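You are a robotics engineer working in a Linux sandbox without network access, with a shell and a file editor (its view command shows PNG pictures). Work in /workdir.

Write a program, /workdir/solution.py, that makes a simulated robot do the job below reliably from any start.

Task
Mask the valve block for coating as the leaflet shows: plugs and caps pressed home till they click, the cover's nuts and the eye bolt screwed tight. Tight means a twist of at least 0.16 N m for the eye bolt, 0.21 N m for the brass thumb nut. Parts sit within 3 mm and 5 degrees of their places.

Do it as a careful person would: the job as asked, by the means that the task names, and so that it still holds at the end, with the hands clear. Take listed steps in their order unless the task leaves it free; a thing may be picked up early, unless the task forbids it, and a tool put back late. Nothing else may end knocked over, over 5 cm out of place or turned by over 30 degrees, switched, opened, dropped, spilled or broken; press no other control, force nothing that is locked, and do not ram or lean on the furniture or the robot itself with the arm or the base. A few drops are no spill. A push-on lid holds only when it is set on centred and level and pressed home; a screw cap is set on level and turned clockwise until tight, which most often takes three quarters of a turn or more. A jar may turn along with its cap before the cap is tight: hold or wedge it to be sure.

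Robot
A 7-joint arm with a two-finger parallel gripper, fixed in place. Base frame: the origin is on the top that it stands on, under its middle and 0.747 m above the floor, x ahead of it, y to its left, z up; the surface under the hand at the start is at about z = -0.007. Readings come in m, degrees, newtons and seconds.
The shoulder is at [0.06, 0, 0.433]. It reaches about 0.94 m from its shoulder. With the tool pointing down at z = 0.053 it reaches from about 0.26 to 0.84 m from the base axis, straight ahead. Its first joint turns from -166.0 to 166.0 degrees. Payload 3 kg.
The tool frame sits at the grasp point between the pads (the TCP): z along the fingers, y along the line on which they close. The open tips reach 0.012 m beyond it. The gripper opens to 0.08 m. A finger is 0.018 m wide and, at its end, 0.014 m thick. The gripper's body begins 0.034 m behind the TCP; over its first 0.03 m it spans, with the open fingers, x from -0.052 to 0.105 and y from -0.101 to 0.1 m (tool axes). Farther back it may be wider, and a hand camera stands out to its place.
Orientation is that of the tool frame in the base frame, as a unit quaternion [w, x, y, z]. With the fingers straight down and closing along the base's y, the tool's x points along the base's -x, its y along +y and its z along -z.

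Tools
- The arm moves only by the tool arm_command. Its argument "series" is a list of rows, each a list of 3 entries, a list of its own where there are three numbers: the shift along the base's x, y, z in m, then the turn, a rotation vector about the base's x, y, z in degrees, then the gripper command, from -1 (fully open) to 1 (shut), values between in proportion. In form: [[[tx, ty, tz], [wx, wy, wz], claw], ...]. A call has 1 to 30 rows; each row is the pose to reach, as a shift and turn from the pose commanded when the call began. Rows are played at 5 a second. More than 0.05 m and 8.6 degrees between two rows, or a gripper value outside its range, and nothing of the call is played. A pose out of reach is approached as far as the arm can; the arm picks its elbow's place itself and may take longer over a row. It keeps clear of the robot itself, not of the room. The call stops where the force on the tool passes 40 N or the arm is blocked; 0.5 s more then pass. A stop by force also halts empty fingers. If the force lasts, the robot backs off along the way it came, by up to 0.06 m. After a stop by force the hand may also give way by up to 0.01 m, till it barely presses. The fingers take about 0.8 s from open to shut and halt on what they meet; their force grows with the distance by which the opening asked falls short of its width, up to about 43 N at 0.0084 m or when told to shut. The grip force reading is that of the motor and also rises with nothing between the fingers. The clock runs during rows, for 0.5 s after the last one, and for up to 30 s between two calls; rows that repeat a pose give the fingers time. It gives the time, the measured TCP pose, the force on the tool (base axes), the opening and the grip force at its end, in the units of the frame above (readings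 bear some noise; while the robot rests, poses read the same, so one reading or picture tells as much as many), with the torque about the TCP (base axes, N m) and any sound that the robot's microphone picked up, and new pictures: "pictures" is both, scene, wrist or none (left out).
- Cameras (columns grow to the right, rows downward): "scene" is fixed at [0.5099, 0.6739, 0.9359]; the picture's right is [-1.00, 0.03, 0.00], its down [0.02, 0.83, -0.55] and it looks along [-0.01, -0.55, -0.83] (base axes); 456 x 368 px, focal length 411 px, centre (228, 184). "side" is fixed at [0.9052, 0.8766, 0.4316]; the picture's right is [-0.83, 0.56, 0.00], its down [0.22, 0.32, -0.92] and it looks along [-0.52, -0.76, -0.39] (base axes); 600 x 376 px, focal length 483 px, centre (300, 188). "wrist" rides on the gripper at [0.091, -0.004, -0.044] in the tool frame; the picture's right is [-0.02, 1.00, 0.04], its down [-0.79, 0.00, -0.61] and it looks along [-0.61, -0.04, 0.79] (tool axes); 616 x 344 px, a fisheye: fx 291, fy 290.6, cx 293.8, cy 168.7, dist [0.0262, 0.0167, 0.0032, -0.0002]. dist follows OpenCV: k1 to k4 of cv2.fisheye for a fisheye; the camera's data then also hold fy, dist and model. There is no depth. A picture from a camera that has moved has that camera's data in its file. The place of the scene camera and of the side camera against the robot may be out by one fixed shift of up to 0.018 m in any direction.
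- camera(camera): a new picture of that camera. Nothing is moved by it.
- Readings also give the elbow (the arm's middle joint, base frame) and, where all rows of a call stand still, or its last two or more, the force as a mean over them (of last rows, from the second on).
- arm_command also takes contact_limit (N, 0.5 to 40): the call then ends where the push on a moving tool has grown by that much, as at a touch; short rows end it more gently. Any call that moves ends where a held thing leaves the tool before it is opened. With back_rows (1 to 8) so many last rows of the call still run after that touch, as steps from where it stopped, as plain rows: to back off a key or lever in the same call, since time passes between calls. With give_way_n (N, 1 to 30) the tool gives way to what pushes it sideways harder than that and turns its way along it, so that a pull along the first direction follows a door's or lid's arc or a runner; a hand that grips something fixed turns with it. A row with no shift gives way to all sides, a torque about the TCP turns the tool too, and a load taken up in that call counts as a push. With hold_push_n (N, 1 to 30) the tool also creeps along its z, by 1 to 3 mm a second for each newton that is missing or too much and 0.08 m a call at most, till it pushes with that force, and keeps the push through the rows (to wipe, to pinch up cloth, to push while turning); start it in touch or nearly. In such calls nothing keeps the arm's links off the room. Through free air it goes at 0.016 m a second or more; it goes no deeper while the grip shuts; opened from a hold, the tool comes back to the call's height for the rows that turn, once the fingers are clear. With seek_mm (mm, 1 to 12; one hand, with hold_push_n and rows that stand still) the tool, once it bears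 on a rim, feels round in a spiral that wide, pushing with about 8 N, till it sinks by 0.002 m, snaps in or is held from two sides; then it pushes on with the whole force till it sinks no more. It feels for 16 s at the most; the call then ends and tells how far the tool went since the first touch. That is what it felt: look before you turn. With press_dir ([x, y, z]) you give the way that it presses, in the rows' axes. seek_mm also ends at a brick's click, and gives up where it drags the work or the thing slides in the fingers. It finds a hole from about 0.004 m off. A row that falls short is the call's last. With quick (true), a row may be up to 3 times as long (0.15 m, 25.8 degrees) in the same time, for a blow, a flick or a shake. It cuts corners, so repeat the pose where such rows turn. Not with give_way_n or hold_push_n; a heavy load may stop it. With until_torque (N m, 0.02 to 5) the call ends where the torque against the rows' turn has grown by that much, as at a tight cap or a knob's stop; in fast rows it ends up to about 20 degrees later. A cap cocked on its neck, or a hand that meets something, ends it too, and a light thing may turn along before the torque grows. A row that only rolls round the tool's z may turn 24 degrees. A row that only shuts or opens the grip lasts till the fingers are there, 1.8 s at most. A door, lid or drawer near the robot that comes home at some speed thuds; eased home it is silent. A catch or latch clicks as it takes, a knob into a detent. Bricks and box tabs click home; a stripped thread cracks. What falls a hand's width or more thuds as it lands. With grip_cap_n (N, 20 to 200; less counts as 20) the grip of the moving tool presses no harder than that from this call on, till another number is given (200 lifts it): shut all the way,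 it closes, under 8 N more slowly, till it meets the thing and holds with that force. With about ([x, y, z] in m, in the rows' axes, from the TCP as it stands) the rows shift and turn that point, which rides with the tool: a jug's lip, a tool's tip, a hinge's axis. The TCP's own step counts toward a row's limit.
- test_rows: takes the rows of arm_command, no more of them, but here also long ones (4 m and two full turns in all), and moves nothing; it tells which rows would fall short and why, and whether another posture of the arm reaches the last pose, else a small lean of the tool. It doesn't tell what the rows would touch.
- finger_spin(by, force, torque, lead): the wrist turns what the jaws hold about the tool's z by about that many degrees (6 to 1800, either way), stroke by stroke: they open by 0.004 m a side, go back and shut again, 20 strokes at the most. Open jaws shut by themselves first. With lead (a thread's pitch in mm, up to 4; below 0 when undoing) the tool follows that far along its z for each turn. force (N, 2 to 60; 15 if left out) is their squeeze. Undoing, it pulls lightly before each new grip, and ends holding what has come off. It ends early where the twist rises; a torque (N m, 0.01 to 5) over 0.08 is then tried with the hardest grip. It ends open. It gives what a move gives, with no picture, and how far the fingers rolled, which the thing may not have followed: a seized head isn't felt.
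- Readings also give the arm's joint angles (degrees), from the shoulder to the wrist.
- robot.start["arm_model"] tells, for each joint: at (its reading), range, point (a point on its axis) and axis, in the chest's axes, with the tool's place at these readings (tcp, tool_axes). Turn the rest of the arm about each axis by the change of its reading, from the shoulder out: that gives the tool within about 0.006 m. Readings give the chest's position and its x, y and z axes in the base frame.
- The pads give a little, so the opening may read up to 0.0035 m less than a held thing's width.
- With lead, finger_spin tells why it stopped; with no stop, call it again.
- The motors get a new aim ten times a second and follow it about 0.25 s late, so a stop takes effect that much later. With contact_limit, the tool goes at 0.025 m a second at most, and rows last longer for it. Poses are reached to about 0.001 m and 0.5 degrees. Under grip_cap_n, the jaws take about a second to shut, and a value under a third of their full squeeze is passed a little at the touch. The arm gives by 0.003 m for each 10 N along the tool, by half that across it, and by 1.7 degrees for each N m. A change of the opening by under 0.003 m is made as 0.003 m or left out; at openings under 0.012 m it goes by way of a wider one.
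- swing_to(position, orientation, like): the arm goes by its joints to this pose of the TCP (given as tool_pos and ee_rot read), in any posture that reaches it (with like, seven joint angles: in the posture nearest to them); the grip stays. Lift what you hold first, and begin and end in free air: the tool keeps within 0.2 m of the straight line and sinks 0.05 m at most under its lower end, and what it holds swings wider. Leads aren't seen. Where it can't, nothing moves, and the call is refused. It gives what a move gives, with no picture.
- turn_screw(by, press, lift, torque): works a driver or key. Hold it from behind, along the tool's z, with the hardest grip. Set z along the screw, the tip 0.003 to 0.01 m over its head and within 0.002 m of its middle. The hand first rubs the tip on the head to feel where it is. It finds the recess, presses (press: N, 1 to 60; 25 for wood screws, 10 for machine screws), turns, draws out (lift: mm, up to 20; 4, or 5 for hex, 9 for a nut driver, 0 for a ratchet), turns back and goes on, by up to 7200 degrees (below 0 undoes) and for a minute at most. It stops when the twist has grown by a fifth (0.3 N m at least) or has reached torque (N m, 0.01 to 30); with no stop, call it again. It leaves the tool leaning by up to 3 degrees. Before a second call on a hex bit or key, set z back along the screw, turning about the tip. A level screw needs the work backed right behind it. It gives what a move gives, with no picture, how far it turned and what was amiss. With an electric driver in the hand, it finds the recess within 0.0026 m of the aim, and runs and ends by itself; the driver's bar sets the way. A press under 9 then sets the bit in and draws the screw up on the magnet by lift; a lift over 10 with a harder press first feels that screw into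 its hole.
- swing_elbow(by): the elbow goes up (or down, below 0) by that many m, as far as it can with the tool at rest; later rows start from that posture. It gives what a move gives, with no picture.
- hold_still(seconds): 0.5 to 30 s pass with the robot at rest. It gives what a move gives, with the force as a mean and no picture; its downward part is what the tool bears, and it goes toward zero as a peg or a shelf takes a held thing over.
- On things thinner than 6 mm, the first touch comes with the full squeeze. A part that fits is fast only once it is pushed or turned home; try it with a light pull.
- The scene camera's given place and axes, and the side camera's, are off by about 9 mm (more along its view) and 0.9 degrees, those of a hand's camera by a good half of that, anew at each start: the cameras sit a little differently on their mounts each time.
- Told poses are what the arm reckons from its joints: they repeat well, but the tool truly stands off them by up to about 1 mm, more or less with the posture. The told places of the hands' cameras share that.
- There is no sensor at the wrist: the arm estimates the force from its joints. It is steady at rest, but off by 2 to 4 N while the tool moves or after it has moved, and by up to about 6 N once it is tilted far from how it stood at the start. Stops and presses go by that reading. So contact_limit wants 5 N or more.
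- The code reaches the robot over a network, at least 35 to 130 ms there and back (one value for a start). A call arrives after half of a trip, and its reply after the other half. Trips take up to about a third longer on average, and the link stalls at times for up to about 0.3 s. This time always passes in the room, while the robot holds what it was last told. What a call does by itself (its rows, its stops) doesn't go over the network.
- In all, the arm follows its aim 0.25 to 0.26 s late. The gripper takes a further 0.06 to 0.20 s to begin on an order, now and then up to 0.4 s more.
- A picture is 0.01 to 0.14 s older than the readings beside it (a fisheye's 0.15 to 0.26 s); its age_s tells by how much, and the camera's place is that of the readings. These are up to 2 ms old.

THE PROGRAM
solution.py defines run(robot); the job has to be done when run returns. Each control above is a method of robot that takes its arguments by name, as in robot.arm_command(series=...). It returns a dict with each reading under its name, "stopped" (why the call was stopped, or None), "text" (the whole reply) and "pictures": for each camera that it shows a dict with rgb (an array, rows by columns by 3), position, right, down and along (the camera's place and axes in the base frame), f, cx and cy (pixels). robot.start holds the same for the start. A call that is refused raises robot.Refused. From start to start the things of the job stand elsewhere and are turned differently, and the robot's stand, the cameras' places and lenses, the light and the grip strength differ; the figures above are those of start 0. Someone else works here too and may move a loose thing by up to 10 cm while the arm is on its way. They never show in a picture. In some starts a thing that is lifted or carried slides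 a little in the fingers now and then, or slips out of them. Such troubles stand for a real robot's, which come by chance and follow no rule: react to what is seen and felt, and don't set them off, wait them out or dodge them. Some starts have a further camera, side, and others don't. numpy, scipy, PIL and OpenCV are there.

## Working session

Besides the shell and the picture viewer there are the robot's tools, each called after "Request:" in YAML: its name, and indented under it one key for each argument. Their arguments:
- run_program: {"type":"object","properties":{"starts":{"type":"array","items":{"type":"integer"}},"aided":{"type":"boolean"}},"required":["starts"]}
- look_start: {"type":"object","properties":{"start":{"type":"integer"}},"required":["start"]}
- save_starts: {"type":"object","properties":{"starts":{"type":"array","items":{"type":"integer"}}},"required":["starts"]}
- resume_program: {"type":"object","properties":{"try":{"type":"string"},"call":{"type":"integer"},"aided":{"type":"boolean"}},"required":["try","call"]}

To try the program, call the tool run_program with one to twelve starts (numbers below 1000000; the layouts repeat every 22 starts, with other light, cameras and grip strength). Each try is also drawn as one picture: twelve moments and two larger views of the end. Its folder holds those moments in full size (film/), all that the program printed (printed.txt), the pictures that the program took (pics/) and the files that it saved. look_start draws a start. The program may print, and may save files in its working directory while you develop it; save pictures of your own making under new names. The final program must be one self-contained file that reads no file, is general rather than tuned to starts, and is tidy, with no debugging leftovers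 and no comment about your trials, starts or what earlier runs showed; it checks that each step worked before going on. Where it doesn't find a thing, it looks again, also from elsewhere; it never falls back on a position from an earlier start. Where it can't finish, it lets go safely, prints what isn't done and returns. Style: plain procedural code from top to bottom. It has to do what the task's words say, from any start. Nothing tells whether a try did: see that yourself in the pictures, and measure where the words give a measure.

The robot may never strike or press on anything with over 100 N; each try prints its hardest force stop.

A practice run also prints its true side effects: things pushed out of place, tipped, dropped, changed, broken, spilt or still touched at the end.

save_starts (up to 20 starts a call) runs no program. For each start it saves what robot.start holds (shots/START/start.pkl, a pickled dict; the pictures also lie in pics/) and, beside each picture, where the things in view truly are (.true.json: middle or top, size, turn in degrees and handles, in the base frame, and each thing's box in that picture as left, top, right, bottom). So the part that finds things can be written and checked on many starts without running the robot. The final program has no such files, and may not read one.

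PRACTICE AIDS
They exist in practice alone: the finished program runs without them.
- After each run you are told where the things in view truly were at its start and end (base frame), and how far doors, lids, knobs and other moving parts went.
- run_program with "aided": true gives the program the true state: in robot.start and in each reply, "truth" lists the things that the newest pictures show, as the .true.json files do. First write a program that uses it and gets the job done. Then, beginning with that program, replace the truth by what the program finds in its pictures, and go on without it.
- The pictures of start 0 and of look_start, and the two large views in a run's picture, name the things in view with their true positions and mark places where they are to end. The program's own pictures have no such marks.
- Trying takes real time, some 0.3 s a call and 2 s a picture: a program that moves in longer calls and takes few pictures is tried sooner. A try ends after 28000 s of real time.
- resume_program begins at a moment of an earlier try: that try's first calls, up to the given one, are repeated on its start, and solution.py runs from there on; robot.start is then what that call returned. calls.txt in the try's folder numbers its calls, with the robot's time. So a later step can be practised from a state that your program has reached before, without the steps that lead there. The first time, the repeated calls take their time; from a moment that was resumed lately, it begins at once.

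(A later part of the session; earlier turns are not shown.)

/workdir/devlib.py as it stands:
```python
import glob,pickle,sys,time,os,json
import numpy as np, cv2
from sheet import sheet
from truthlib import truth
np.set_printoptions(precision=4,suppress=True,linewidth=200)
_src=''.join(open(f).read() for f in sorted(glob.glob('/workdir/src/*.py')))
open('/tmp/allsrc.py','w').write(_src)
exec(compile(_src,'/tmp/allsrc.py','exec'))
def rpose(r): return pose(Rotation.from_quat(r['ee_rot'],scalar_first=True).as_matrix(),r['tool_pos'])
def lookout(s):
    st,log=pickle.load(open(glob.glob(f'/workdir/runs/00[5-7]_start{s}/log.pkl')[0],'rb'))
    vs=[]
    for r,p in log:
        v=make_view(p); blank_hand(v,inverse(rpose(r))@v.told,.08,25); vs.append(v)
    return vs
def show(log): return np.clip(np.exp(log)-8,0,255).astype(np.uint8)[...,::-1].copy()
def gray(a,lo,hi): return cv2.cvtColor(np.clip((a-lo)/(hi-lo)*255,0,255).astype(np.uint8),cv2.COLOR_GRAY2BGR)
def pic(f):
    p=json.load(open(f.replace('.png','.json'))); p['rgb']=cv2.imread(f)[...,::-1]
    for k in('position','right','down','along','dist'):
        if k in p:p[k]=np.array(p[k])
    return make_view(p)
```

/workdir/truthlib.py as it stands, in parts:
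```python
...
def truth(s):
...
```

```bash
cd /workdir && cat src/a_head.py src/b_pictures.py src/c_arm.py
```

```text
"""Mask the valve block: plugs, stud caps, flange cover, thumb nuts and eye bolt.

Lengths are in metres and angles in degrees. A pose is a 4 x 4 matrix in the base frame.
All that is known of the robot and the bench is kept in one record, `job`.
"""
from types import SimpleNamespace as Record

import cv2
import numpy as np
from scipy import ndimage
from scipy.optimize import least_squares, minimize
from scipy.spatial.transform import Rotation

UP = np.array([0.0, 0.0, 1.0])


class Trouble(Exception):
    """A step did not work out; the text tells what was seen or felt."""


# ---------------------------------------------------------------- geometry

def unit(v):
    v = np.asarray(v, float)
    return v / (np.linalg.norm(v, axis=-1, keepdims=True) + 1e-12)


def length(v):
    return np.linalg.norm(v, axis=-1)


def angle_between(a, b):
    return np.degrees(np.arccos(np.clip(np.sum(unit(a) * unit(b), -1), -1, 1)))


def bearing(v):
    return np.degrees(np.arctan2(v[1], v[0]))


def wrapped(angle, period=360):
    return (angle + period / 2) % period - period / 2


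def turn(axis, angle):
    """Rotation matrices about the axis 'x', 'y' or 'z'; the angle may be an array."""
    i = 'xyz'.index(axis)
    j, k = (i + 1) % 3, (i + 2) % 3
    c, s = np.cos(np.radians(angle)), np.sin(np.radians(angle))
    R = np.zeros(np.shape(angle) + (3, 3))
    R[..., i, i], R[..., j, j], R[..., k, k], R[..., k, j], R[..., j, k] = 1, c, c, s, -s
    return R


def turn_by(vector):
    return Rotation.from_rotvec(vector, degrees=True).as_matrix()


def turn_vector(R):
    return Rotation.from_matrix(R).as_rotvec(degrees=True)


def turn_onto(a, b):
    """The shortest rotation that takes direction a to direction b."""
    return turn_by(unit(np.cross(a, b)) * angle_between(a, b))


def pose(R=np.eye(3), at=(0, 0, 0)):
    T = np.zeros(np.broadcast_shapes(np.shape(R)[:-2], np.shape(at)[:-1]) + (4, 4))
    T[..., :3, :3], T[..., :3, 3], T[..., 3, 3] = R, at, 1
    return T


def shifted(T, by):
    return pose(T[..., :3, :3], T[..., :3, 3] + by)


def inverse(T):
    return np.linalg.inv(T)


def to_base(T, points):
    return np.asarray(points) @ T[:3, :3].T + T[:3, 3]


def to_local(T, points):
    return (np.asarray(points) - T[:3, 3]) @ T[:3, :3]


def box(T, low, high):
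    """A box between two corners that are given in the frame T."""
    low, high = np.array(low, float), np.array(high, float)
    return Record(T=pose(T[:3, :3], to_base(T, (low + high) / 2)), half=np.abs(high - low) / 2)


def box_distance(solid, points):
    d = np.abs(to_local(solid.T, points)) - solid.half
    return length(np.maximum(d, 0)) + np.minimum(d.max(-1), 0)


def box_skin(solid, step):
    """Points on the faces of a box, at most `step` apart."""
    ticks = [np.linspace(-1, 1, int(np.ceil(2 * h / step)) + 1) for h in solid.half]
    grid = np.stack(np.meshgrid(*ticks), -1).reshape(-1, 3)
    return to_base(solid.T, grid[np.abs(grid).max(1) == 1] * solid.half)


def tool_turn(heading, pitch=0.0, lean=0.0):
    """Tool axes. The hand camera faces `heading`; a positive pitch swings the fingers that way."""
    return turn('z', heading) @ turn('x', lean) @ turn('y', 180.0 - np.asarray(pitch))


# ---------------------------------------------------------------- pictures

def make_view(picture):
    """A picture with its lens data; `told` is the camera pose as given and `T` as corrected."""
    axes = np.stack([picture['right'], picture['down'], picture['along']], 1)
    told = pose(Rotation.from_matrix(axes).as_matrix(), picture['position'])
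    rgb = np.asarray(picture['rgb'], np.float32)
    return Record(rgb=rgb, log=np.log(cv2.GaussianBlur(rgb, (0, 0), 0.6) + 8), told=told, T=told,
                  focal=np.array([picture['f'], picture.get('fy', picture['f'])]),
                  centre=np.array([picture['cx'], picture['cy']]) - 0.5,
                  fisheye=picture['dist'] if picture.get('model') == 'fisheye' else None,
                  free=np.ones(rgb.shape[:2], np.float32))


def lens_radius(view, off_axis):
    if view.fisheye is None:
        return np.tan(np.minimum(off_axis, 1.5))
    return off_axis * np.polyval(np.r_[view.fisheye[::-1], 1], np.minimum(off_axis, 1.5) ** 2)


def project(view, points):
    """The pixels (column, row) at which points of the base frame are seen."""
    c = to_local(view.T, points)
    across = length(c[..., :2]) + 1e-12
    gain = lens_radius(view, np.arctan2(across, c[..., 2])) / across
    return view.centre + view.focal * c[..., :2] * gain[..., None]


def rays(view, pixels):
    """The directions in the base frame along which pixels look."""
    flat = (np.asarray(pixels, float) - view.centre) / view.focal
    table = np.linspace(0, 1.5, 1500)
    off_axis = np.interp(length(flat), lens_radius(view, table), table)[..., None]
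    return np.concatenate([unit(flat) * np.sin(off_axis), np.cos(off_axis)], -1) @ view.T[:3, :3].T


def on_level(view, pixels, z):
    """Where the rays of pixels meet the level plane at height z."""
    d = rays(view, pixels)
    return view.T[:3, 3] + d * (z - view.T[2, 3]) / np.minimum(d[..., 2:], -1e-3)


def sample(image, pixels):
    """Interpolated values of an image at pixels; zero outside it."""
    flat = np.asarray(pixels, np.float32).reshape(-1, 2)
    padded = np.pad(flat, ((0, -len(flat) % 256 + 256), (0, 0))).reshape(-1, 256, 2)
    values = cv2.remap(image, padded, None, cv2.INTER_LINEAR)
    return values.reshape((-1,) + image.shape[2:])[:len(flat)].reshape(np.shape(pixels)[:-1] + image.shape[2:])


def outline_mask(view, clouds, grow=0):
    """The pixels that convex bodies cover, each given as a cloud of points."""
    mask = np.zeros(view.rgb.shape[:2], np.uint8)
    for cloud in clouds:
        pixels = np.clip(project(view, cloud), -2000, 2000)
        cv2.fillConvexPoly(mask, cv2.convexHull(np.round(pixels * 8).astype(np.int32)), 1, shift=3)
    return grown(mask, grow)


def grown(mask, by):
    disc = cv2.getStructuringElement(cv2.MORPH_ELLIPSE, (2 * abs(by) + 1,) * 2)
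    return (cv2.dilate if by > 0 else cv2.erode)(mask.astype(np.uint8), disc) > 0


def blank_hand(view, mount, opening, margin):
    """Marks what the hand hides from its own camera, and the dark corners of the lens."""
    tool = view.T @ inverse(mount)
    clouds = [(box_skin(solid, 0.02) + [0, opening / 2, 0]) * [1, side, 1]
              for solid in FINGER for side in (1, -1)]
    clouds += [np.vstack(clouds[i:i + 3:2]) for i in (2, 3)]
    clouds += [box_skin(box(pose(), (-0.02, y, -0.06), (0.02, y + 0.021, -0.034)), 0.05)
               for y in np.arange(-0.104, 0.1, 0.021)]
    columns, rows = np.meshgrid(np.arange(view.rgb.shape[1]), np.arange(view.rgb.shape[0]))
    outer = length((np.stack([columns, rows], -1) - view.centre) / view.focal) > 0.98
    hidden = outline_mask(view, [to_base(tool, cloud) for cloud in clouds], margin)
    view.free = (~hidden & ~outer).astype(np.float32)


def level_grid(middle, reach, step):
    """A square of points around `middle`; its columns run along x and its rows along y."""
    ticks = np.arange(-round(reach / step), round(reach / step) + 1) * step
    x, y = np.meshgrid(ticks, ticks)
    return np.stack([x, y, 0 * x], -1) + middle


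def from_above(view, grid):
    """The picture laid onto a level grid (log colours), and how well each point of it is seen."""
    pixels = project(view, grid)
    sight = view.T[:3, 3] - grid
    weight = grown(sample(view.free, pixels) > 0.99, -2) * (sight[..., 2] / length(sight) ** 2) ** 2
    return sample(view.log, pixels), weight.astype(np.float32)


def blurred(image, sigma):
    return cv2.GaussianBlur(image, (0, 0), sigma)


def tint(log):
    """Colour without brightness."""
    return log - log.mean(-1, keepdims=True)


def circle(radius, count=32):
    angles = np.linspace(0, 2 * np.pi, count, endpoint=False)
    return radius * np.stack([np.cos(angles), np.sin(angles), 0 * angles], -1)


# ---------------------------------------------------------------- the arm's shape and postures

SHOULDER = np.array([0.06, 0, 0.433])
UPPER_ARM = np.array([0.0825, 0, 0.316])
FOREARM = np.array([-0.0825, 0, 0.384])
WRIST_TO_TCP = np.array([-0.088, 0, 0.207])
FULL_OPENING = 0.08
TIP = 0.012

STAND = [box(pose(), (-0.22, -0.135, 0.065), (0.148, 0.23, 0.103)),
         box(pose(), (-0.1, -0.1, -0.02), (0.11, 0.1, 0.07)),
         box(pose(), (-0.08, -0.08, 0.1), (0.135, 0.08, 0.25)),
         box(pose(), (-0.2, 0.14, 0.1), (-0.12, 0.22, 1.3))]
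COLUMN = box(pose(), (-0.01, -0.07, 0.2), (0.13, 0.07, 0.5))
HAND = [box(pose(), (-0.018, -0.101, -0.05), (0.018, 0.101, -0.034)),
        box(pose(), (-0.022, -0.104, -0.075), (0.022, 0.101, -0.045)),
        box(pose(), (-0.03, -0.104, -0.105), (0.03, 0.101, -0.075)),
        box(pose(), (-0.036, -0.095, -0.145), (0.036, 0.085, -0.105)),
        box(pose(), (-0.052, -0.016, -0.08), (-0.028, 0.016, -0.045)),
        box(pose(turn('y', -35), (0.088, 0, -0.066)), (-0.013, -0.018, -0.013), (0.013, 0.018, 0.013)),
        box(pose(turn('y', -25), (0.055, 0, -0.082)), (-0.03, -0.01, -0.006), (0.03, 0.01, 0.006))]
FINGER = [box(pose(), (-0.009, 0, -0.008), (0.009, 0.014, TIP)),
          box(pose(), (-0.0095, 0.008, -0.014), (0.0095, 0.02, -0.008)),
          box(pose(), (-0.0105, 0.011, -0.034), (0.0105, 0.026, -0.016))]
HAND_SKIN = np.vstack([box_skin(solid, 0.009) for solid in HAND])
FINGER_SKIN = np.vstack([box_skin(solid, 0.005) for solid in FINGER])


def hand_skin(opening):
    finger = FINGER_SKIN + [0, opening / 2, 0]
    return np.vstack([HAND_SKIN, finger, finger * [1, -1, 1]])


def arm_chain(q):
    """The tool's pose at joint angles q, and balls (middles, radii) that enclose the links."""
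    R3 = turn('z', q[0]) @ turn('y', q[1]) @ turn('z', q[2])
    R4 = R3 @ turn('y', q[3])
    R5 = R4 @ turn('z', q[4])
    R6 = R5 @ turn('y', q[5])
    elbow = SHOULDER + R3 @ UPPER_ARM
    wrist = elbow + R4 @ FOREARM
    on_forearm = np.array([[0, 0, -0.3, 0.068], [0, 0, -0.23, 0.066], [0, 0.05, -0.16, 0.055],
                           [0, 0.075, -0.09, 0.045], [0, 0.075, -0.01, 0.062], [0, 0.01, 0, 0.066]])
    on_wrist = np.array([[-0.045, 0, 0, 0.062], [-0.088, 0, -0.03, 0.06], [-0.088, 0, 0.01, 0.056],
                         [-0.088, 0, 0.05, 0.052], [-0.088, 0, 0.085, 0.05]])
    middles = np.vstack([elbow, wrist + on_forearm[:, :3] @ R5.T, wrist + on_wrist[:, :3] @ R6.T])
    radii = np.r_[0.115, on_forearm[:, 3], on_wrist[:, 3]]
    return pose(R6 @ turn('z', q[6]), wrist + R6 @ WRIST_TO_TCP), middles, radii


def postures(job, poses):
    """Joint angles that reach the poses, with the last joint tried in steps: (pose's index, angles)."""
    steps = np.arange(job.limits[6, 0] + 5, job.limits[6, 1] - 4, 3.0)
    index, q7 = np.repeat(np.arange(len(poses)), len(steps)), np.tile(steps, len(poses))
    R6 = poses[index, :3, :3] @ turn('z', -q7)
    back = np.einsum('nji,nj->ni', R6, SHOULDER - poses[index, :3, 3]) + WRIST_TO_TCP
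    a, b = length(UPPER_ARM), length(FOREARM)
    cosine = (length(back) ** 2 - a * a - b * b) / (2 * a * b)
    q4 = angle_between(UPPER_ARM, FOREARM) + np.degrees(np.arccos(np.clip(cosine, -1, 1)))
    span = -(turn('y', -q4) @ UPPER_ARM + FOREARM)
    sine = -back[:, 1] / span[:, 0]
    twice = np.repeat(np.flatnonzero((cosine < 0.985) & (np.abs(sine) < 1)), 2)
    index, q7, q4, R6, back, span = (v[twice] for v in (index, q7, q4, R6, back, span))
    q5 = np.degrees(np.arcsin(sine[twice]))
    q5[1::2] = wrapped(180 - q5[1::2])
    q6 = wrapped(np.degrees(np.arctan2(np.cos(np.radians(q5)) * span[:, 0], span[:, 2])
                            - np.arctan2(back[:, 0], back[:, 2])))
    R3 = R6 @ turn('y', -q6) @ turn('z', -q5) @ turn('y', -q4)
    q1 = np.degrees(np.arctan2(R3[:, 1, 2], R3[:, 0, 2]))
    q2 = np.degrees(np.arccos(np.clip(R3[:, 2, 2], -1, 1)))
    q3 = np.degrees(np.arctan2(R3[:, 2, 1], -R3[:, 2, 0]))
    q = np.vstack([np.c_[q1, q2, q3, q4, q5, q6, q7],
                   np.c_[wrapped(q1 + 180), -q2, wrapped(q3 + 180), q4, q5, q6, q7]])
    good = (joint_room(job, q).min(1) > 4) & (np.abs(q[:, 2]) < 100)
    return np.tile(index, 2)[good], q[good]


def joint_room(job, q):
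    return np.minimum(q - job.limits[:, 0], job.limits[:, 1] - q)


def strain(job, q):
    """How awkward postures are: near their limits, twisted, stretched, or far from the present one."""
    cramped = (np.maximum(1 - joint_room(job, q) / 22, 0) ** 2).sum(-1)
    twisted = (q[..., 2] / 70) ** 2 + 0.5 * (q[..., 4] / 120) ** 2
    stretched = np.maximum(1 - (q[..., 3] - 35) / 25, 0) ** 2
    far = np.abs(q - job.q) @ [1, 1, 1, 1, 0.6, 0.6, 0.5] / 400
    return 1.5 * cramped + twisted + stretched + far


def nearest_posture(job, T, q):
    """The posture for a pose that the arm reaches smoothly from q, or None."""
    _, found = postures(job, T[None])
    if len(found) == 0:
        return None
    best = found[np.argmin(length(found - q))]
    return best if np.abs(best - q).max() < 35 else None


def raised(job, q, by):
    """A posture close to q with the TCP shifted by a vector; the tool may turn a little."""
    goal = arm_chain(q)[0][:3, 3] + by
    for _ in range(4):
        T = arm_chain(q)[0]
        moved = [arm_chain(q + step)[0] for step in np.eye(7)]
        J = np.array([np.r_[M[:3, 3] - T[:3, 3], 0.001 * turn_vector(M[:3, :3] @ T[:3, :3].T)]
                      for M in moved]).T
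        q = q + J.T @ np.linalg.solve(J @ J.T + 3e-7 * np.eye(6), np.r_[goal - T[:3, 3], 0, 0, 0])
        q = np.clip(q, job.limits[:, 0] + 5, job.limits[:, 1] - 5)
        q[3] = max(q[3], 40)
    return q
```

```bash
cd /workdir && cat src/f_block.py m1.py t2.py truthlib.py sheet.py
```

```text
# ---------------------------------------------------------------- the valve block

# The block's frame lies in the middle of its top, x along it and away from the flange.
# All sizes of the kit are for a block 0.26 m long; job.size tells how much larger this one is.
BLOCK = np.array([0.26, 0.119, 0.033])
HOLES = [('red', 0.0463, 0, 0.0100), ('red', 0.1126, 0, 0.0100),
         ('blue', 0.0131, 0, 0.0071), ('blue', 0.0463, 0.0387, 0.0071), ('blue', 0.0794, -0.0387, 0.0071),
         ('green', 0.0794, 0, 0.005), ('green', 0.0463, -0.0387, 0.005),
         ('eye bolt', -0.0297, 0.0041, 0.0045),
         ('open', -0.0297, -0.0405, 0.0071), ('open', 0.0794, 0.0387, 0.0071)]


def merged_map(views, grid, measure):
    """A measure of the pictures laid onto a level grid, averaged over the views."""
    total, weights = 0, 1.0
    for view in views:
        log, weight = from_above(view, grid)
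        total, weights = total + measure(log) * weight[..., None], weights + weight[..., None]
    return (total / weights).astype(np.float32)


def pattern_sum(image, offsets, step):
    """For each cell of a level grid, the mean of the image at the given offsets from it."""
    cells = np.round(offsets[:, :2] / step).astype(int)
    pad = np.abs(cells).max()
    padded, (rows, columns) = np.pad(image, pad), image.shape
    return sum(padded[pad + y:pad + y + rows, pad + x:pad + x + columns] for x, y in cells) / len(cells)


def find_block(view, middle, reach):
    """The block as a grey slab with its pattern of dark holes: (score, pose, size)."""
    step = 0.003
    grid = level_grid(middle, reach, step)
    log, weight = from_above(view, grid)
    seen = weight > 0
    if seen.mean() < 0.05:
        return 0, pose(), 1
    light, blue = log.mean(-1), blurred(log[..., 2] - log[..., 0], 1)
    dark = seen * np.clip((blurred(light, 3.5) - blurred(light, 1)) / 0.2, 0, 1)
    grey = seen * np.clip((blue - np.percentile(blue[seen], 25) - 0.06) / 0.12, 0, 1)
    holes = np.array([[x, y, 0] for _, x, y, _ in HOLES])
    plain = np.array([[x, y, 0] for x in (-0.058, -0.008) for y in (-0.04, -0.02, 0.02, 0.04)])
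    rim = np.array([[x, y, 0] for x in (-1, -0.5, 0, 0.5, 1) for y in (-1, 0, 1) if abs(x) == 1 or y])
    layers = ((dark, holes), (dark, plain), (grey, rim * [0.118, 0.05, 0]), (grey, rim * [0.155, 0.085, 0]))
    best = (0, pose(), 1)
    for size in (0.94, 0.98, 1.02, 1.06, 1.1):
        for yaw in np.arange(0, 360, 3):
            R = turn('z', yaw)
            spots, flat, inside, outside = (pattern_sum(image, size * at @ R.T, step) for image, at in layers)
            score = (spots - flat) * np.maximum(inside - outside, 0)
            if score.max() > best[0]:
                best = (score.max(), pose(R, grid.reshape(-1, 3)[score.argmax()]), size)
    return best


def peak_offsets(strength):
    """The place (in cells, interpolated) and height of the highest value in each row."""
    rows = np.arange(len(strength))
    at = strength[:, 1:-1].argmax(1) + 1
    before, top, after = (strength[rows, at + k] for k in (-1, 0, 1))
    return at + np.clip(0.5 * (before - after) / np.minimum(before - 2 * top + after, -1e-9), -1, 1), top


def measure_hole(view, middle, radius, search):
    """The middle of a dark round hole in a level face near `middle`, or None where none is seen."""
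    pixel = length(middle - view.T[:3, 3]) / view.focal[0]
    light, spokes = np.sqrt(view.rgb.mean(-1)), circle(1, 40)
    if sample(view.free, project(view, middle + spokes * radius * 1.2)).min() < 0.99:
        return None
    trials = level_grid(middle, search, max(pixel * 0.7, search / 10)).reshape(-1, 1, 3)
    outside, inside = (sample(light, project(view, trials + spokes[::2] * (radius + k * pixel))) for k in (1.2, -1.2))
    middle = trials[np.tanh(outside - inside).mean(1).argmax(), 0]
    across = np.arange(-12, 13) * pixel / 4
    for _ in range(2):
        profiles = sample(light, project(view, middle + spokes[:, None] * (radius + across)[:, None]))
        at, slope = peak_offsets(ndimage.gaussian_filter1d(profiles, 2.5, axis=1, order=1))
        found = across[0] + at * pixel / 4
        design, weight = np.c_[spokes[:, :2], np.ones(len(spokes))], np.clip(slope / 0.06, 0.01, 1)
        misfit = np.zeros(len(spokes))
        for _ in range(5):
            w = weight / (1 + (misfit / (0.5 * pixel)) ** 2)
            fit = np.linalg.lstsq(design * w[:, None], found * w, rcond=None)[0]
            misfit = design @ fit - found
        middle = middle + [fit[0], fit[1], 0]
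    round_enough = np.mean((np.abs(misfit) < 0.7 * pixel) & (slope > 0.025)) > 0.7
    return middle if round_enough and abs(fit[2]) < 0.06 * radius + 0.6 * pixel else None


def sight_holes(job, view, search, block=None):
    """The empty holes that a view shows: rows of (x, y, z in the block's frame, column, row)."""
    block = job.block if block is None else block
    rows = []
    for number, (_, x, y, radius) in enumerate(HOLES):
        if number not in job.filled:
            middle = measure_hole(view, to_base(block, job.size * np.array([x, y, 0])), job.size * radius, search)
            if middle is not None:
                rows.append(np.r_[x, y, 0, project(view, middle)])
    return np.reshape(rows, (-1, 5))


def calibrate(job, views):
    """Finds from the holes sighted in several views where the block stands, how large it is, and
    how the hand camera truly sits. Gives the typical misfit in pixels."""
    def adopt(p):
        job.camera_fix = pose(turn_by(p[:3]), p[3:6] / 1000)
        job.block, job.size = pose(turn('z', p[6]), p[7:10] / 1000), p[10] / 100
        job.bench = job.block[2, 3] - job.size * BLOCK[2]
        for view in views:
            view.T = view.told @ job.camera_fix

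    def misfits(p):
        adopt(p)
        seen = [(project(view, to_base(job.block, job.size * view.holes[:, :3])) - view.holes[:, 3:]).ravel()
                for view in views]
        expected = np.r_[p[:3] / 0.6, p[3:6] / 5, (job.bench + 0.005) / 0.008, (job.size - 1.02) / 0.08]
        return np.concatenate(seen + [0.2 * expected])

    start = np.r_[turn_vector(job.camera_fix[:3, :3]), 1000 * job.camera_fix[:3, 3],
                  bearing(job.block[:, 0]), 1000 * job.block[:3, 3], 100 * job.size]
    fit = least_squares(misfits, start, loss='soft_l1', f_scale=0.4)
    fit = least_squares(misfits, fit.x, loss='cauchy', f_scale=0.5)
    return np.median(np.abs(misfits(fit.x)))


import pickle
def run(robot):
    s=robot.start
    job=Record(limits=np.array(s['arm_model']['range']),q=np.array(s['joint angles']))
    p=s['pictures']['scene']; aim=p['position']+p['along']*(-p['position'][2]/p['along'][2])
    az=bearing(aim)
    w=s['pictures']['wrist']; q=s['ee_rot']
    mount=inverse(pose(Rotation.from_quat(q,scalar_first=True).as_matrix(),s['tool_pos']))@pose(np.stack([w['right'],w['down'],w['along']],1),w['position'])
    log=[]
    for da,r,hd,pitch in [(35,.45,0,-35),(0,.45,0,-35),(-35,.45,0,-35),(-30,.55,0,-5),(0,.55,0,-5),(30,.55,0,-5),(55,.50,0,-20)]:
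        T=pose(tool_turn(az+da+hd,pitch),turn('z',az+da)@[r,0,.38])
        i,Q=postures(job,T[None]); q=Q[np.argmin(strain(job,Q))]
        try: r=robot.swing_to(position=T[:3,3].tolist(),orientation=Rotation.from_matrix(T[:3,:3]).as_quat(scalar_first=True).tolist(),like=q.tolist())
        except robot.Refused as e:
            print(e); continue
        job.q=np.array(r['joint angles'])
        r=robot.hold_still(seconds=.5)
        log.append((r,robot.camera(camera='wrist')['pictures']['wrist']))
    pickle.dump((s,log),open('log.pkl','wb'))
from devlib import *
res={}
for s in range(22):
    vs=lookout(s); t=time.time()
    m=vs[1].T[:3,3]*[1.2,1.2,0]+[0,0,.028]
    f=[find_block(v,m,.45) for v in vs[:3]]
    sc,B,size=max(f,key=lambda a:a[0])
    job=Record(block=B,size=size,filled=set(),camera_fix=pose())
    for v in vs:
        sc2,B2,s2=find_block(v,B[:3,3],.2)
        v.holes=sight_holes(job,v,.008,B2) if sc2>.3 and length((B2-B)[:3,3])<.03 else np.zeros((0,5))
    calibrate(job,vs)
    for v in vs: v.holes=sight_holes(job,v,.004)
    e=calibrate(job,vs)
    T=truth(s); c=T[0]
    print(s,[round(float(a[0]),2) for a in f],[len(v.holes) for v in vs],round(e,2),'size %.3f %.3f'%(job.size,c['size'][1]/.1),'bench %.4f'%job.bench,c['foot_top_z'][0],job.camera_fix[:3,3],round(time.time()-t,1))
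    res[s]=job
pickle.dump(res,open('blocks.pkl','wb'))
import json,pickle
def truth(s):
    th={}
    for c in ('scene','wrist','side'):
        try:
            for t in json.load(open(f'/workdir/shots/{s}/pics/000_{c}.true.json'))['things']:
                th[(t['name'],tuple(t['centre']))]=t
        except FileNotFoundError: pass
    return list(th.values())
import cv2, numpy as np, sys
def sheet(files,out,cols=3,scale=1):
    ims=[cv2.imread(f) if isinstance(f,str) else f for f in files]
    ims=[cv2.resize(i,None,fx=scale,fy=scale,interpolation=cv2.INTER_CUBIC) for i in ims]
    h=max(i.shape[0] for i in ims); w=max(i.shape[1] for i in ims)
    rows=(len(ims)+cols-1)//cols
    S=np.zeros((rows*h,cols*w,3),np.uint8)
    for k,i in enumerate(ims):
        S[k//cols*h:k//cols*h+i.shape[0],k%cols*w:k%cols*w+i.shape[1]]=i
    cv2.imwrite(out,S)
if __name__=='__main__':
    sheet(sys.argv[4:],sys.argv[1],int(sys.argv[2]),float(sys.argv[3]))
```

View /workdir/start0/pics/000_scene.png

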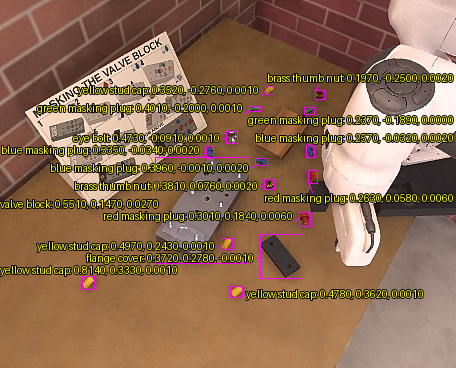

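View /workdir/start0/pics/000_side.png

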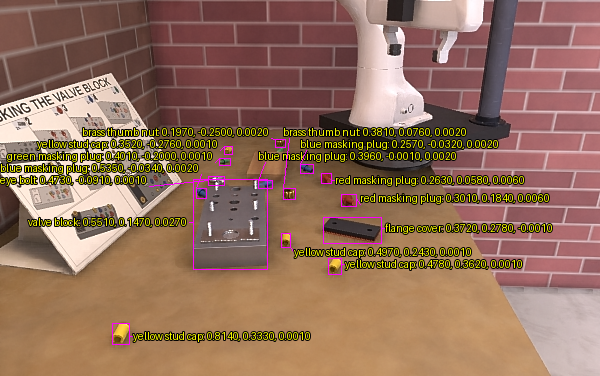

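```bash
cd /workdir && ls runs/003_start0/pics runs/004_start0/pics | head -80; python -c "
from truthlib import *
for t in truth(0): print(t)
"; python sheet.py v/a.png 2 1.3 runs/003_start0/pics/011_wrist.png runs/003_start0/pics/013_wrist.png runs/003_start0/pics/016_wrist.png runs/003_start0/pics/003_wrist.png
```

```text
runs/003_start0/pics:
000_scene.json
000_scene.png
000_side.json
000_side.png
000_wrist.json
000_wrist.png
002_wrist.json
002_wrist.png
004_wrist.json
004_wrist.png
007_wrist.json
007_wrist.png
009_wrist.json
009_wrist.png
011_wrist.json
011_wrist.png
013_wrist.json
013_wrist.png
016_wrist.json
016_wrist.png

runs/004_start0/pics:
000_scene.json
000_scene.png
000_side.json
000_side.png
000_wrist.json
000_wrist.png
003_wrist.json
003_wrist.png
007_wrist.json
007_wrist.png
010_wrist.json
010_wrist.png
014_wrist.json
014_wrist.png
017_wrist.json
017_wrist.png
021_wrist.json
021_wrist.png
024_wrist.json
024_wrist.png
028_wrist.json
028_wrist.png
032_wrist.json
032_wrist.png
040_wrist.json
040_wrist.png
049_wrist.json
049_wrist.png
052_wrist.json
052_wrist.png
056_wrist.json
056_wrist.png
063_side.json
063_side.png
067_side.json
067_side.png
070_side.json
070_side.png
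071_wrist.json
071_wrist.png
073_wrist.json
073_wrist.png
{'name': 'flange cover', 'centre': [0.372, 0.278, -0.001], 'size': [0.044, 0.1, 0.013], 'yaw': -148.0, 'tilt': 0, 'foot_top_z': [-0.007, 0.006], 'box': [323, 217, 381, 243]}
{'name': 'red masking plug', 'centre': [0.263, 0.058, 0.006], 'size': [0.025, 0.025, 0.033], 'yaw': -105.0, 'tilt': 90, 'foot_top_z': [-0.007, 0.018], 'box': [321, 173, 331, 183]}
{'name': 'red masking plug', 'centre': [0.301, 0.184, 0.006], 'size': [0.025, 0.025, 0.033], 'yaw': -90.0, 'tilt': 90, 'foot_top_z': [-0.007, 0.018], 'box': [341, 194, 356, 206]}
{'name': 'blue masking plug', 'centre': [0.396, -0.001, 0.002], 'size': [0.019, 0.019, 0.033], 'yaw': -71.0, 'tilt': 102, 'foot_top_z': [-0.013, 0.017], 'box': [258, 180, 272, 188]}
{'name': 'blue masking plug', 'centre': [0.535, -0.034, 0.002], 'size': [0.019, 0.019, 0.033], 'yaw': 147.0, 'tilt': 102, 'foot_top_z': [-0.013, 0.017], 'box': [196, 188, 206, 198]}
{'name': 'blue masking plug', 'centre': [0.257, -0.032, 0.002], 'size': [0.019, 0.019, 0.033], 'yaw': 137.0, 'tilt': 103, 'foot_top_z': [-0.012, 0.016], 'box': [300, 164, 313, 173]}
{'name': 'green masking plug', 'centre': [0.401, -0.2, 0.001], 'size': [0.015, 0.015, 0.033], 'yaw': -160.0, 'tilt': 96, 'foot_top_z': [-0.009, 0.01], 'box': [219, 158, 230, 165]}
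{'name': 'green masking plug', 'centre': [0.237, -0.189, 0.0], 'size': [0.015, 0.015, 0.033], 'yaw': -33.0, 'tilt': 96, 'foot_top_z': [-0.01, 0.011]}
{'name': 'yellow stud cap', 'centre': [0.352, -0.276, 0.001], 'size': [0.015, 0.015, 0.025], 'yaw': -134.0, 'tilt': 90, 'foot_top_z': [-0.007, 0.009], 'box': [224, 146, 232, 154]}
{'name': 'yellow stud cap', 'centre': [0.814, 0.333, 0.001], 'size': [0.015, 0.015, 0.025], 'yaw': 55.0, 'tilt': 90, 'foot_top_z': [-0.007, 0.009], 'box': [112, 323, 129, 344]}
{'name': 'yellow stud cap', 'centre': [0.497, 0.243, 0.001], 'size': [0.015, 0.015, 0.025], 'yaw': 54.0, 'tilt': 90, 'foot_top_z': [-0.007, 0.009], 'box': [281, 233, 290, 247]}
{'name': 'yellow stud cap', 'centre': [0.478, 0.362, 0.001], 'size': [0.015, 0.015, 0.025], 'yaw': 35.0, 'tilt': 90, 'foot_top_z': [-0.007, 0.009], 'box': [328, 258, 341, 274]}
{'name': 'brass thumb nut', 'centre': [0.381, 0.076, 0.002], 'size': [0.027, 0.027, 0.017], 'yaw': 30.0, 'tilt': 0, 'foot_top_z': [-0.007, 0.01], 'box': [283, 188, 295, 199]}
{'name': 'brass thumb nut', 'centre': [0.197, -0.25, 0.002], 'size': [0.027, 0.027, 0.017], 'yaw': 51.0, 'tilt': 0, 'foot_top_z': [-0.007, 0.01], 'box': [275, 139, 285, 147]}
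{'name': 'eye bolt', 'centre': [0.473, -0.091, 0.001], 'size': [0.036, 0.019, 0.05], 'yaw': 8.0, 'tilt': 101, 'foot_top_z': [-0.013, 0.015], 'box': [208, 176, 224, 185]}
{'name': 'valve block', 'centre': [0.551, 0.147, 0.027], 'size': [0.26, 0.119, 0.068], 'yaw': -120.0, 'tilt': 0, 'foot_top_z': [-0.007, 0.062], 'box': [193, 179, 267, 269]}[ WARN:0@0.025] global loadsave.cpp:275 findDecoder imread_('runs/003_start0/pics/003_wrist.png'): can't open/read file: check file path/integrity
Traceback (most recent call last):
  File "/workdir/sheet.py", line 12, in <module>
    sheet(sys.argv[4:],sys.argv[1],int(sys.argv[2]),float(sys.argv[3]))
    ~~~~~^^^^^^^^^^^^^^^^^^^^^^^^^^^^^^^^^^^^^^^^^^^^^^^^^^^^^^^^^^^^^^
  File "/workdir/sheet.py", line 4, in sheet
    ims=[cv2.resize(i,None,fx=scale,fy=scale,interpolation=cv2.INTER_CUBIC) for i in ims]
         ~~~~~~~~~~^^^^^^^^^^^^^^^^^^^^^^^^^^^^^^^^^^^^^^^^^^^^^^^^^^^^^^^^
cv2.error: OpenCV(4.12.0) /io/opencv/modules/imgproc/src/resize.cpp:4208: error: (-215:Assertion failed) !ssize.empty() in function 'resize'
```

View /workdir/v/a.png

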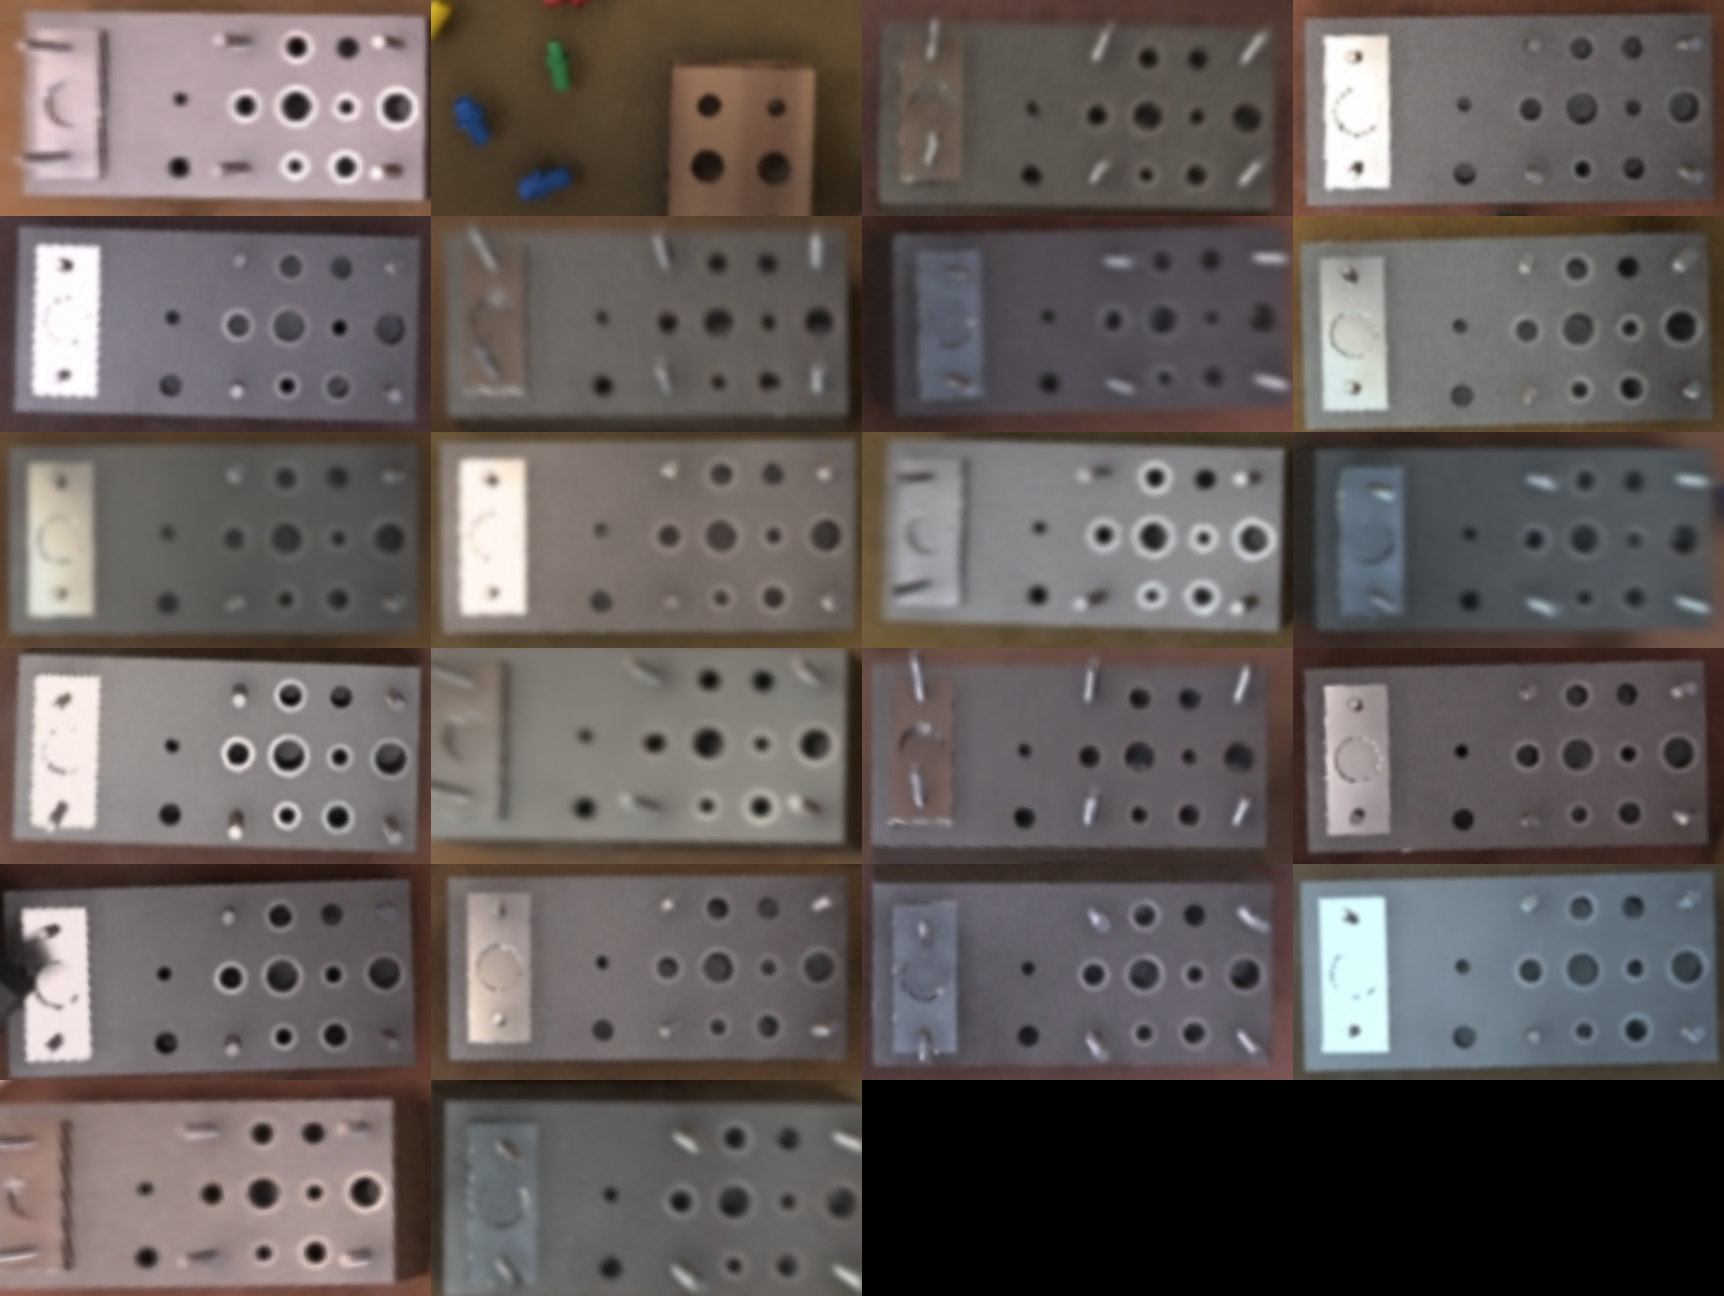

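```bash
cd /workdir && python sheet.py v/a.png 2 1.3 runs/003_start0/pics/011_wrist.png runs/003_start0/pics/013_wrist.png runs/003_start0/pics/016_wrist.png runs/003_start0/pics/004_wrist.png; python sheet.py v/b.png 3 1 runs/004_start0/pics/0{03,07,10,14,17,21,24,28,32,40,49,52}_wrist.png
```

```text
(no output)
```

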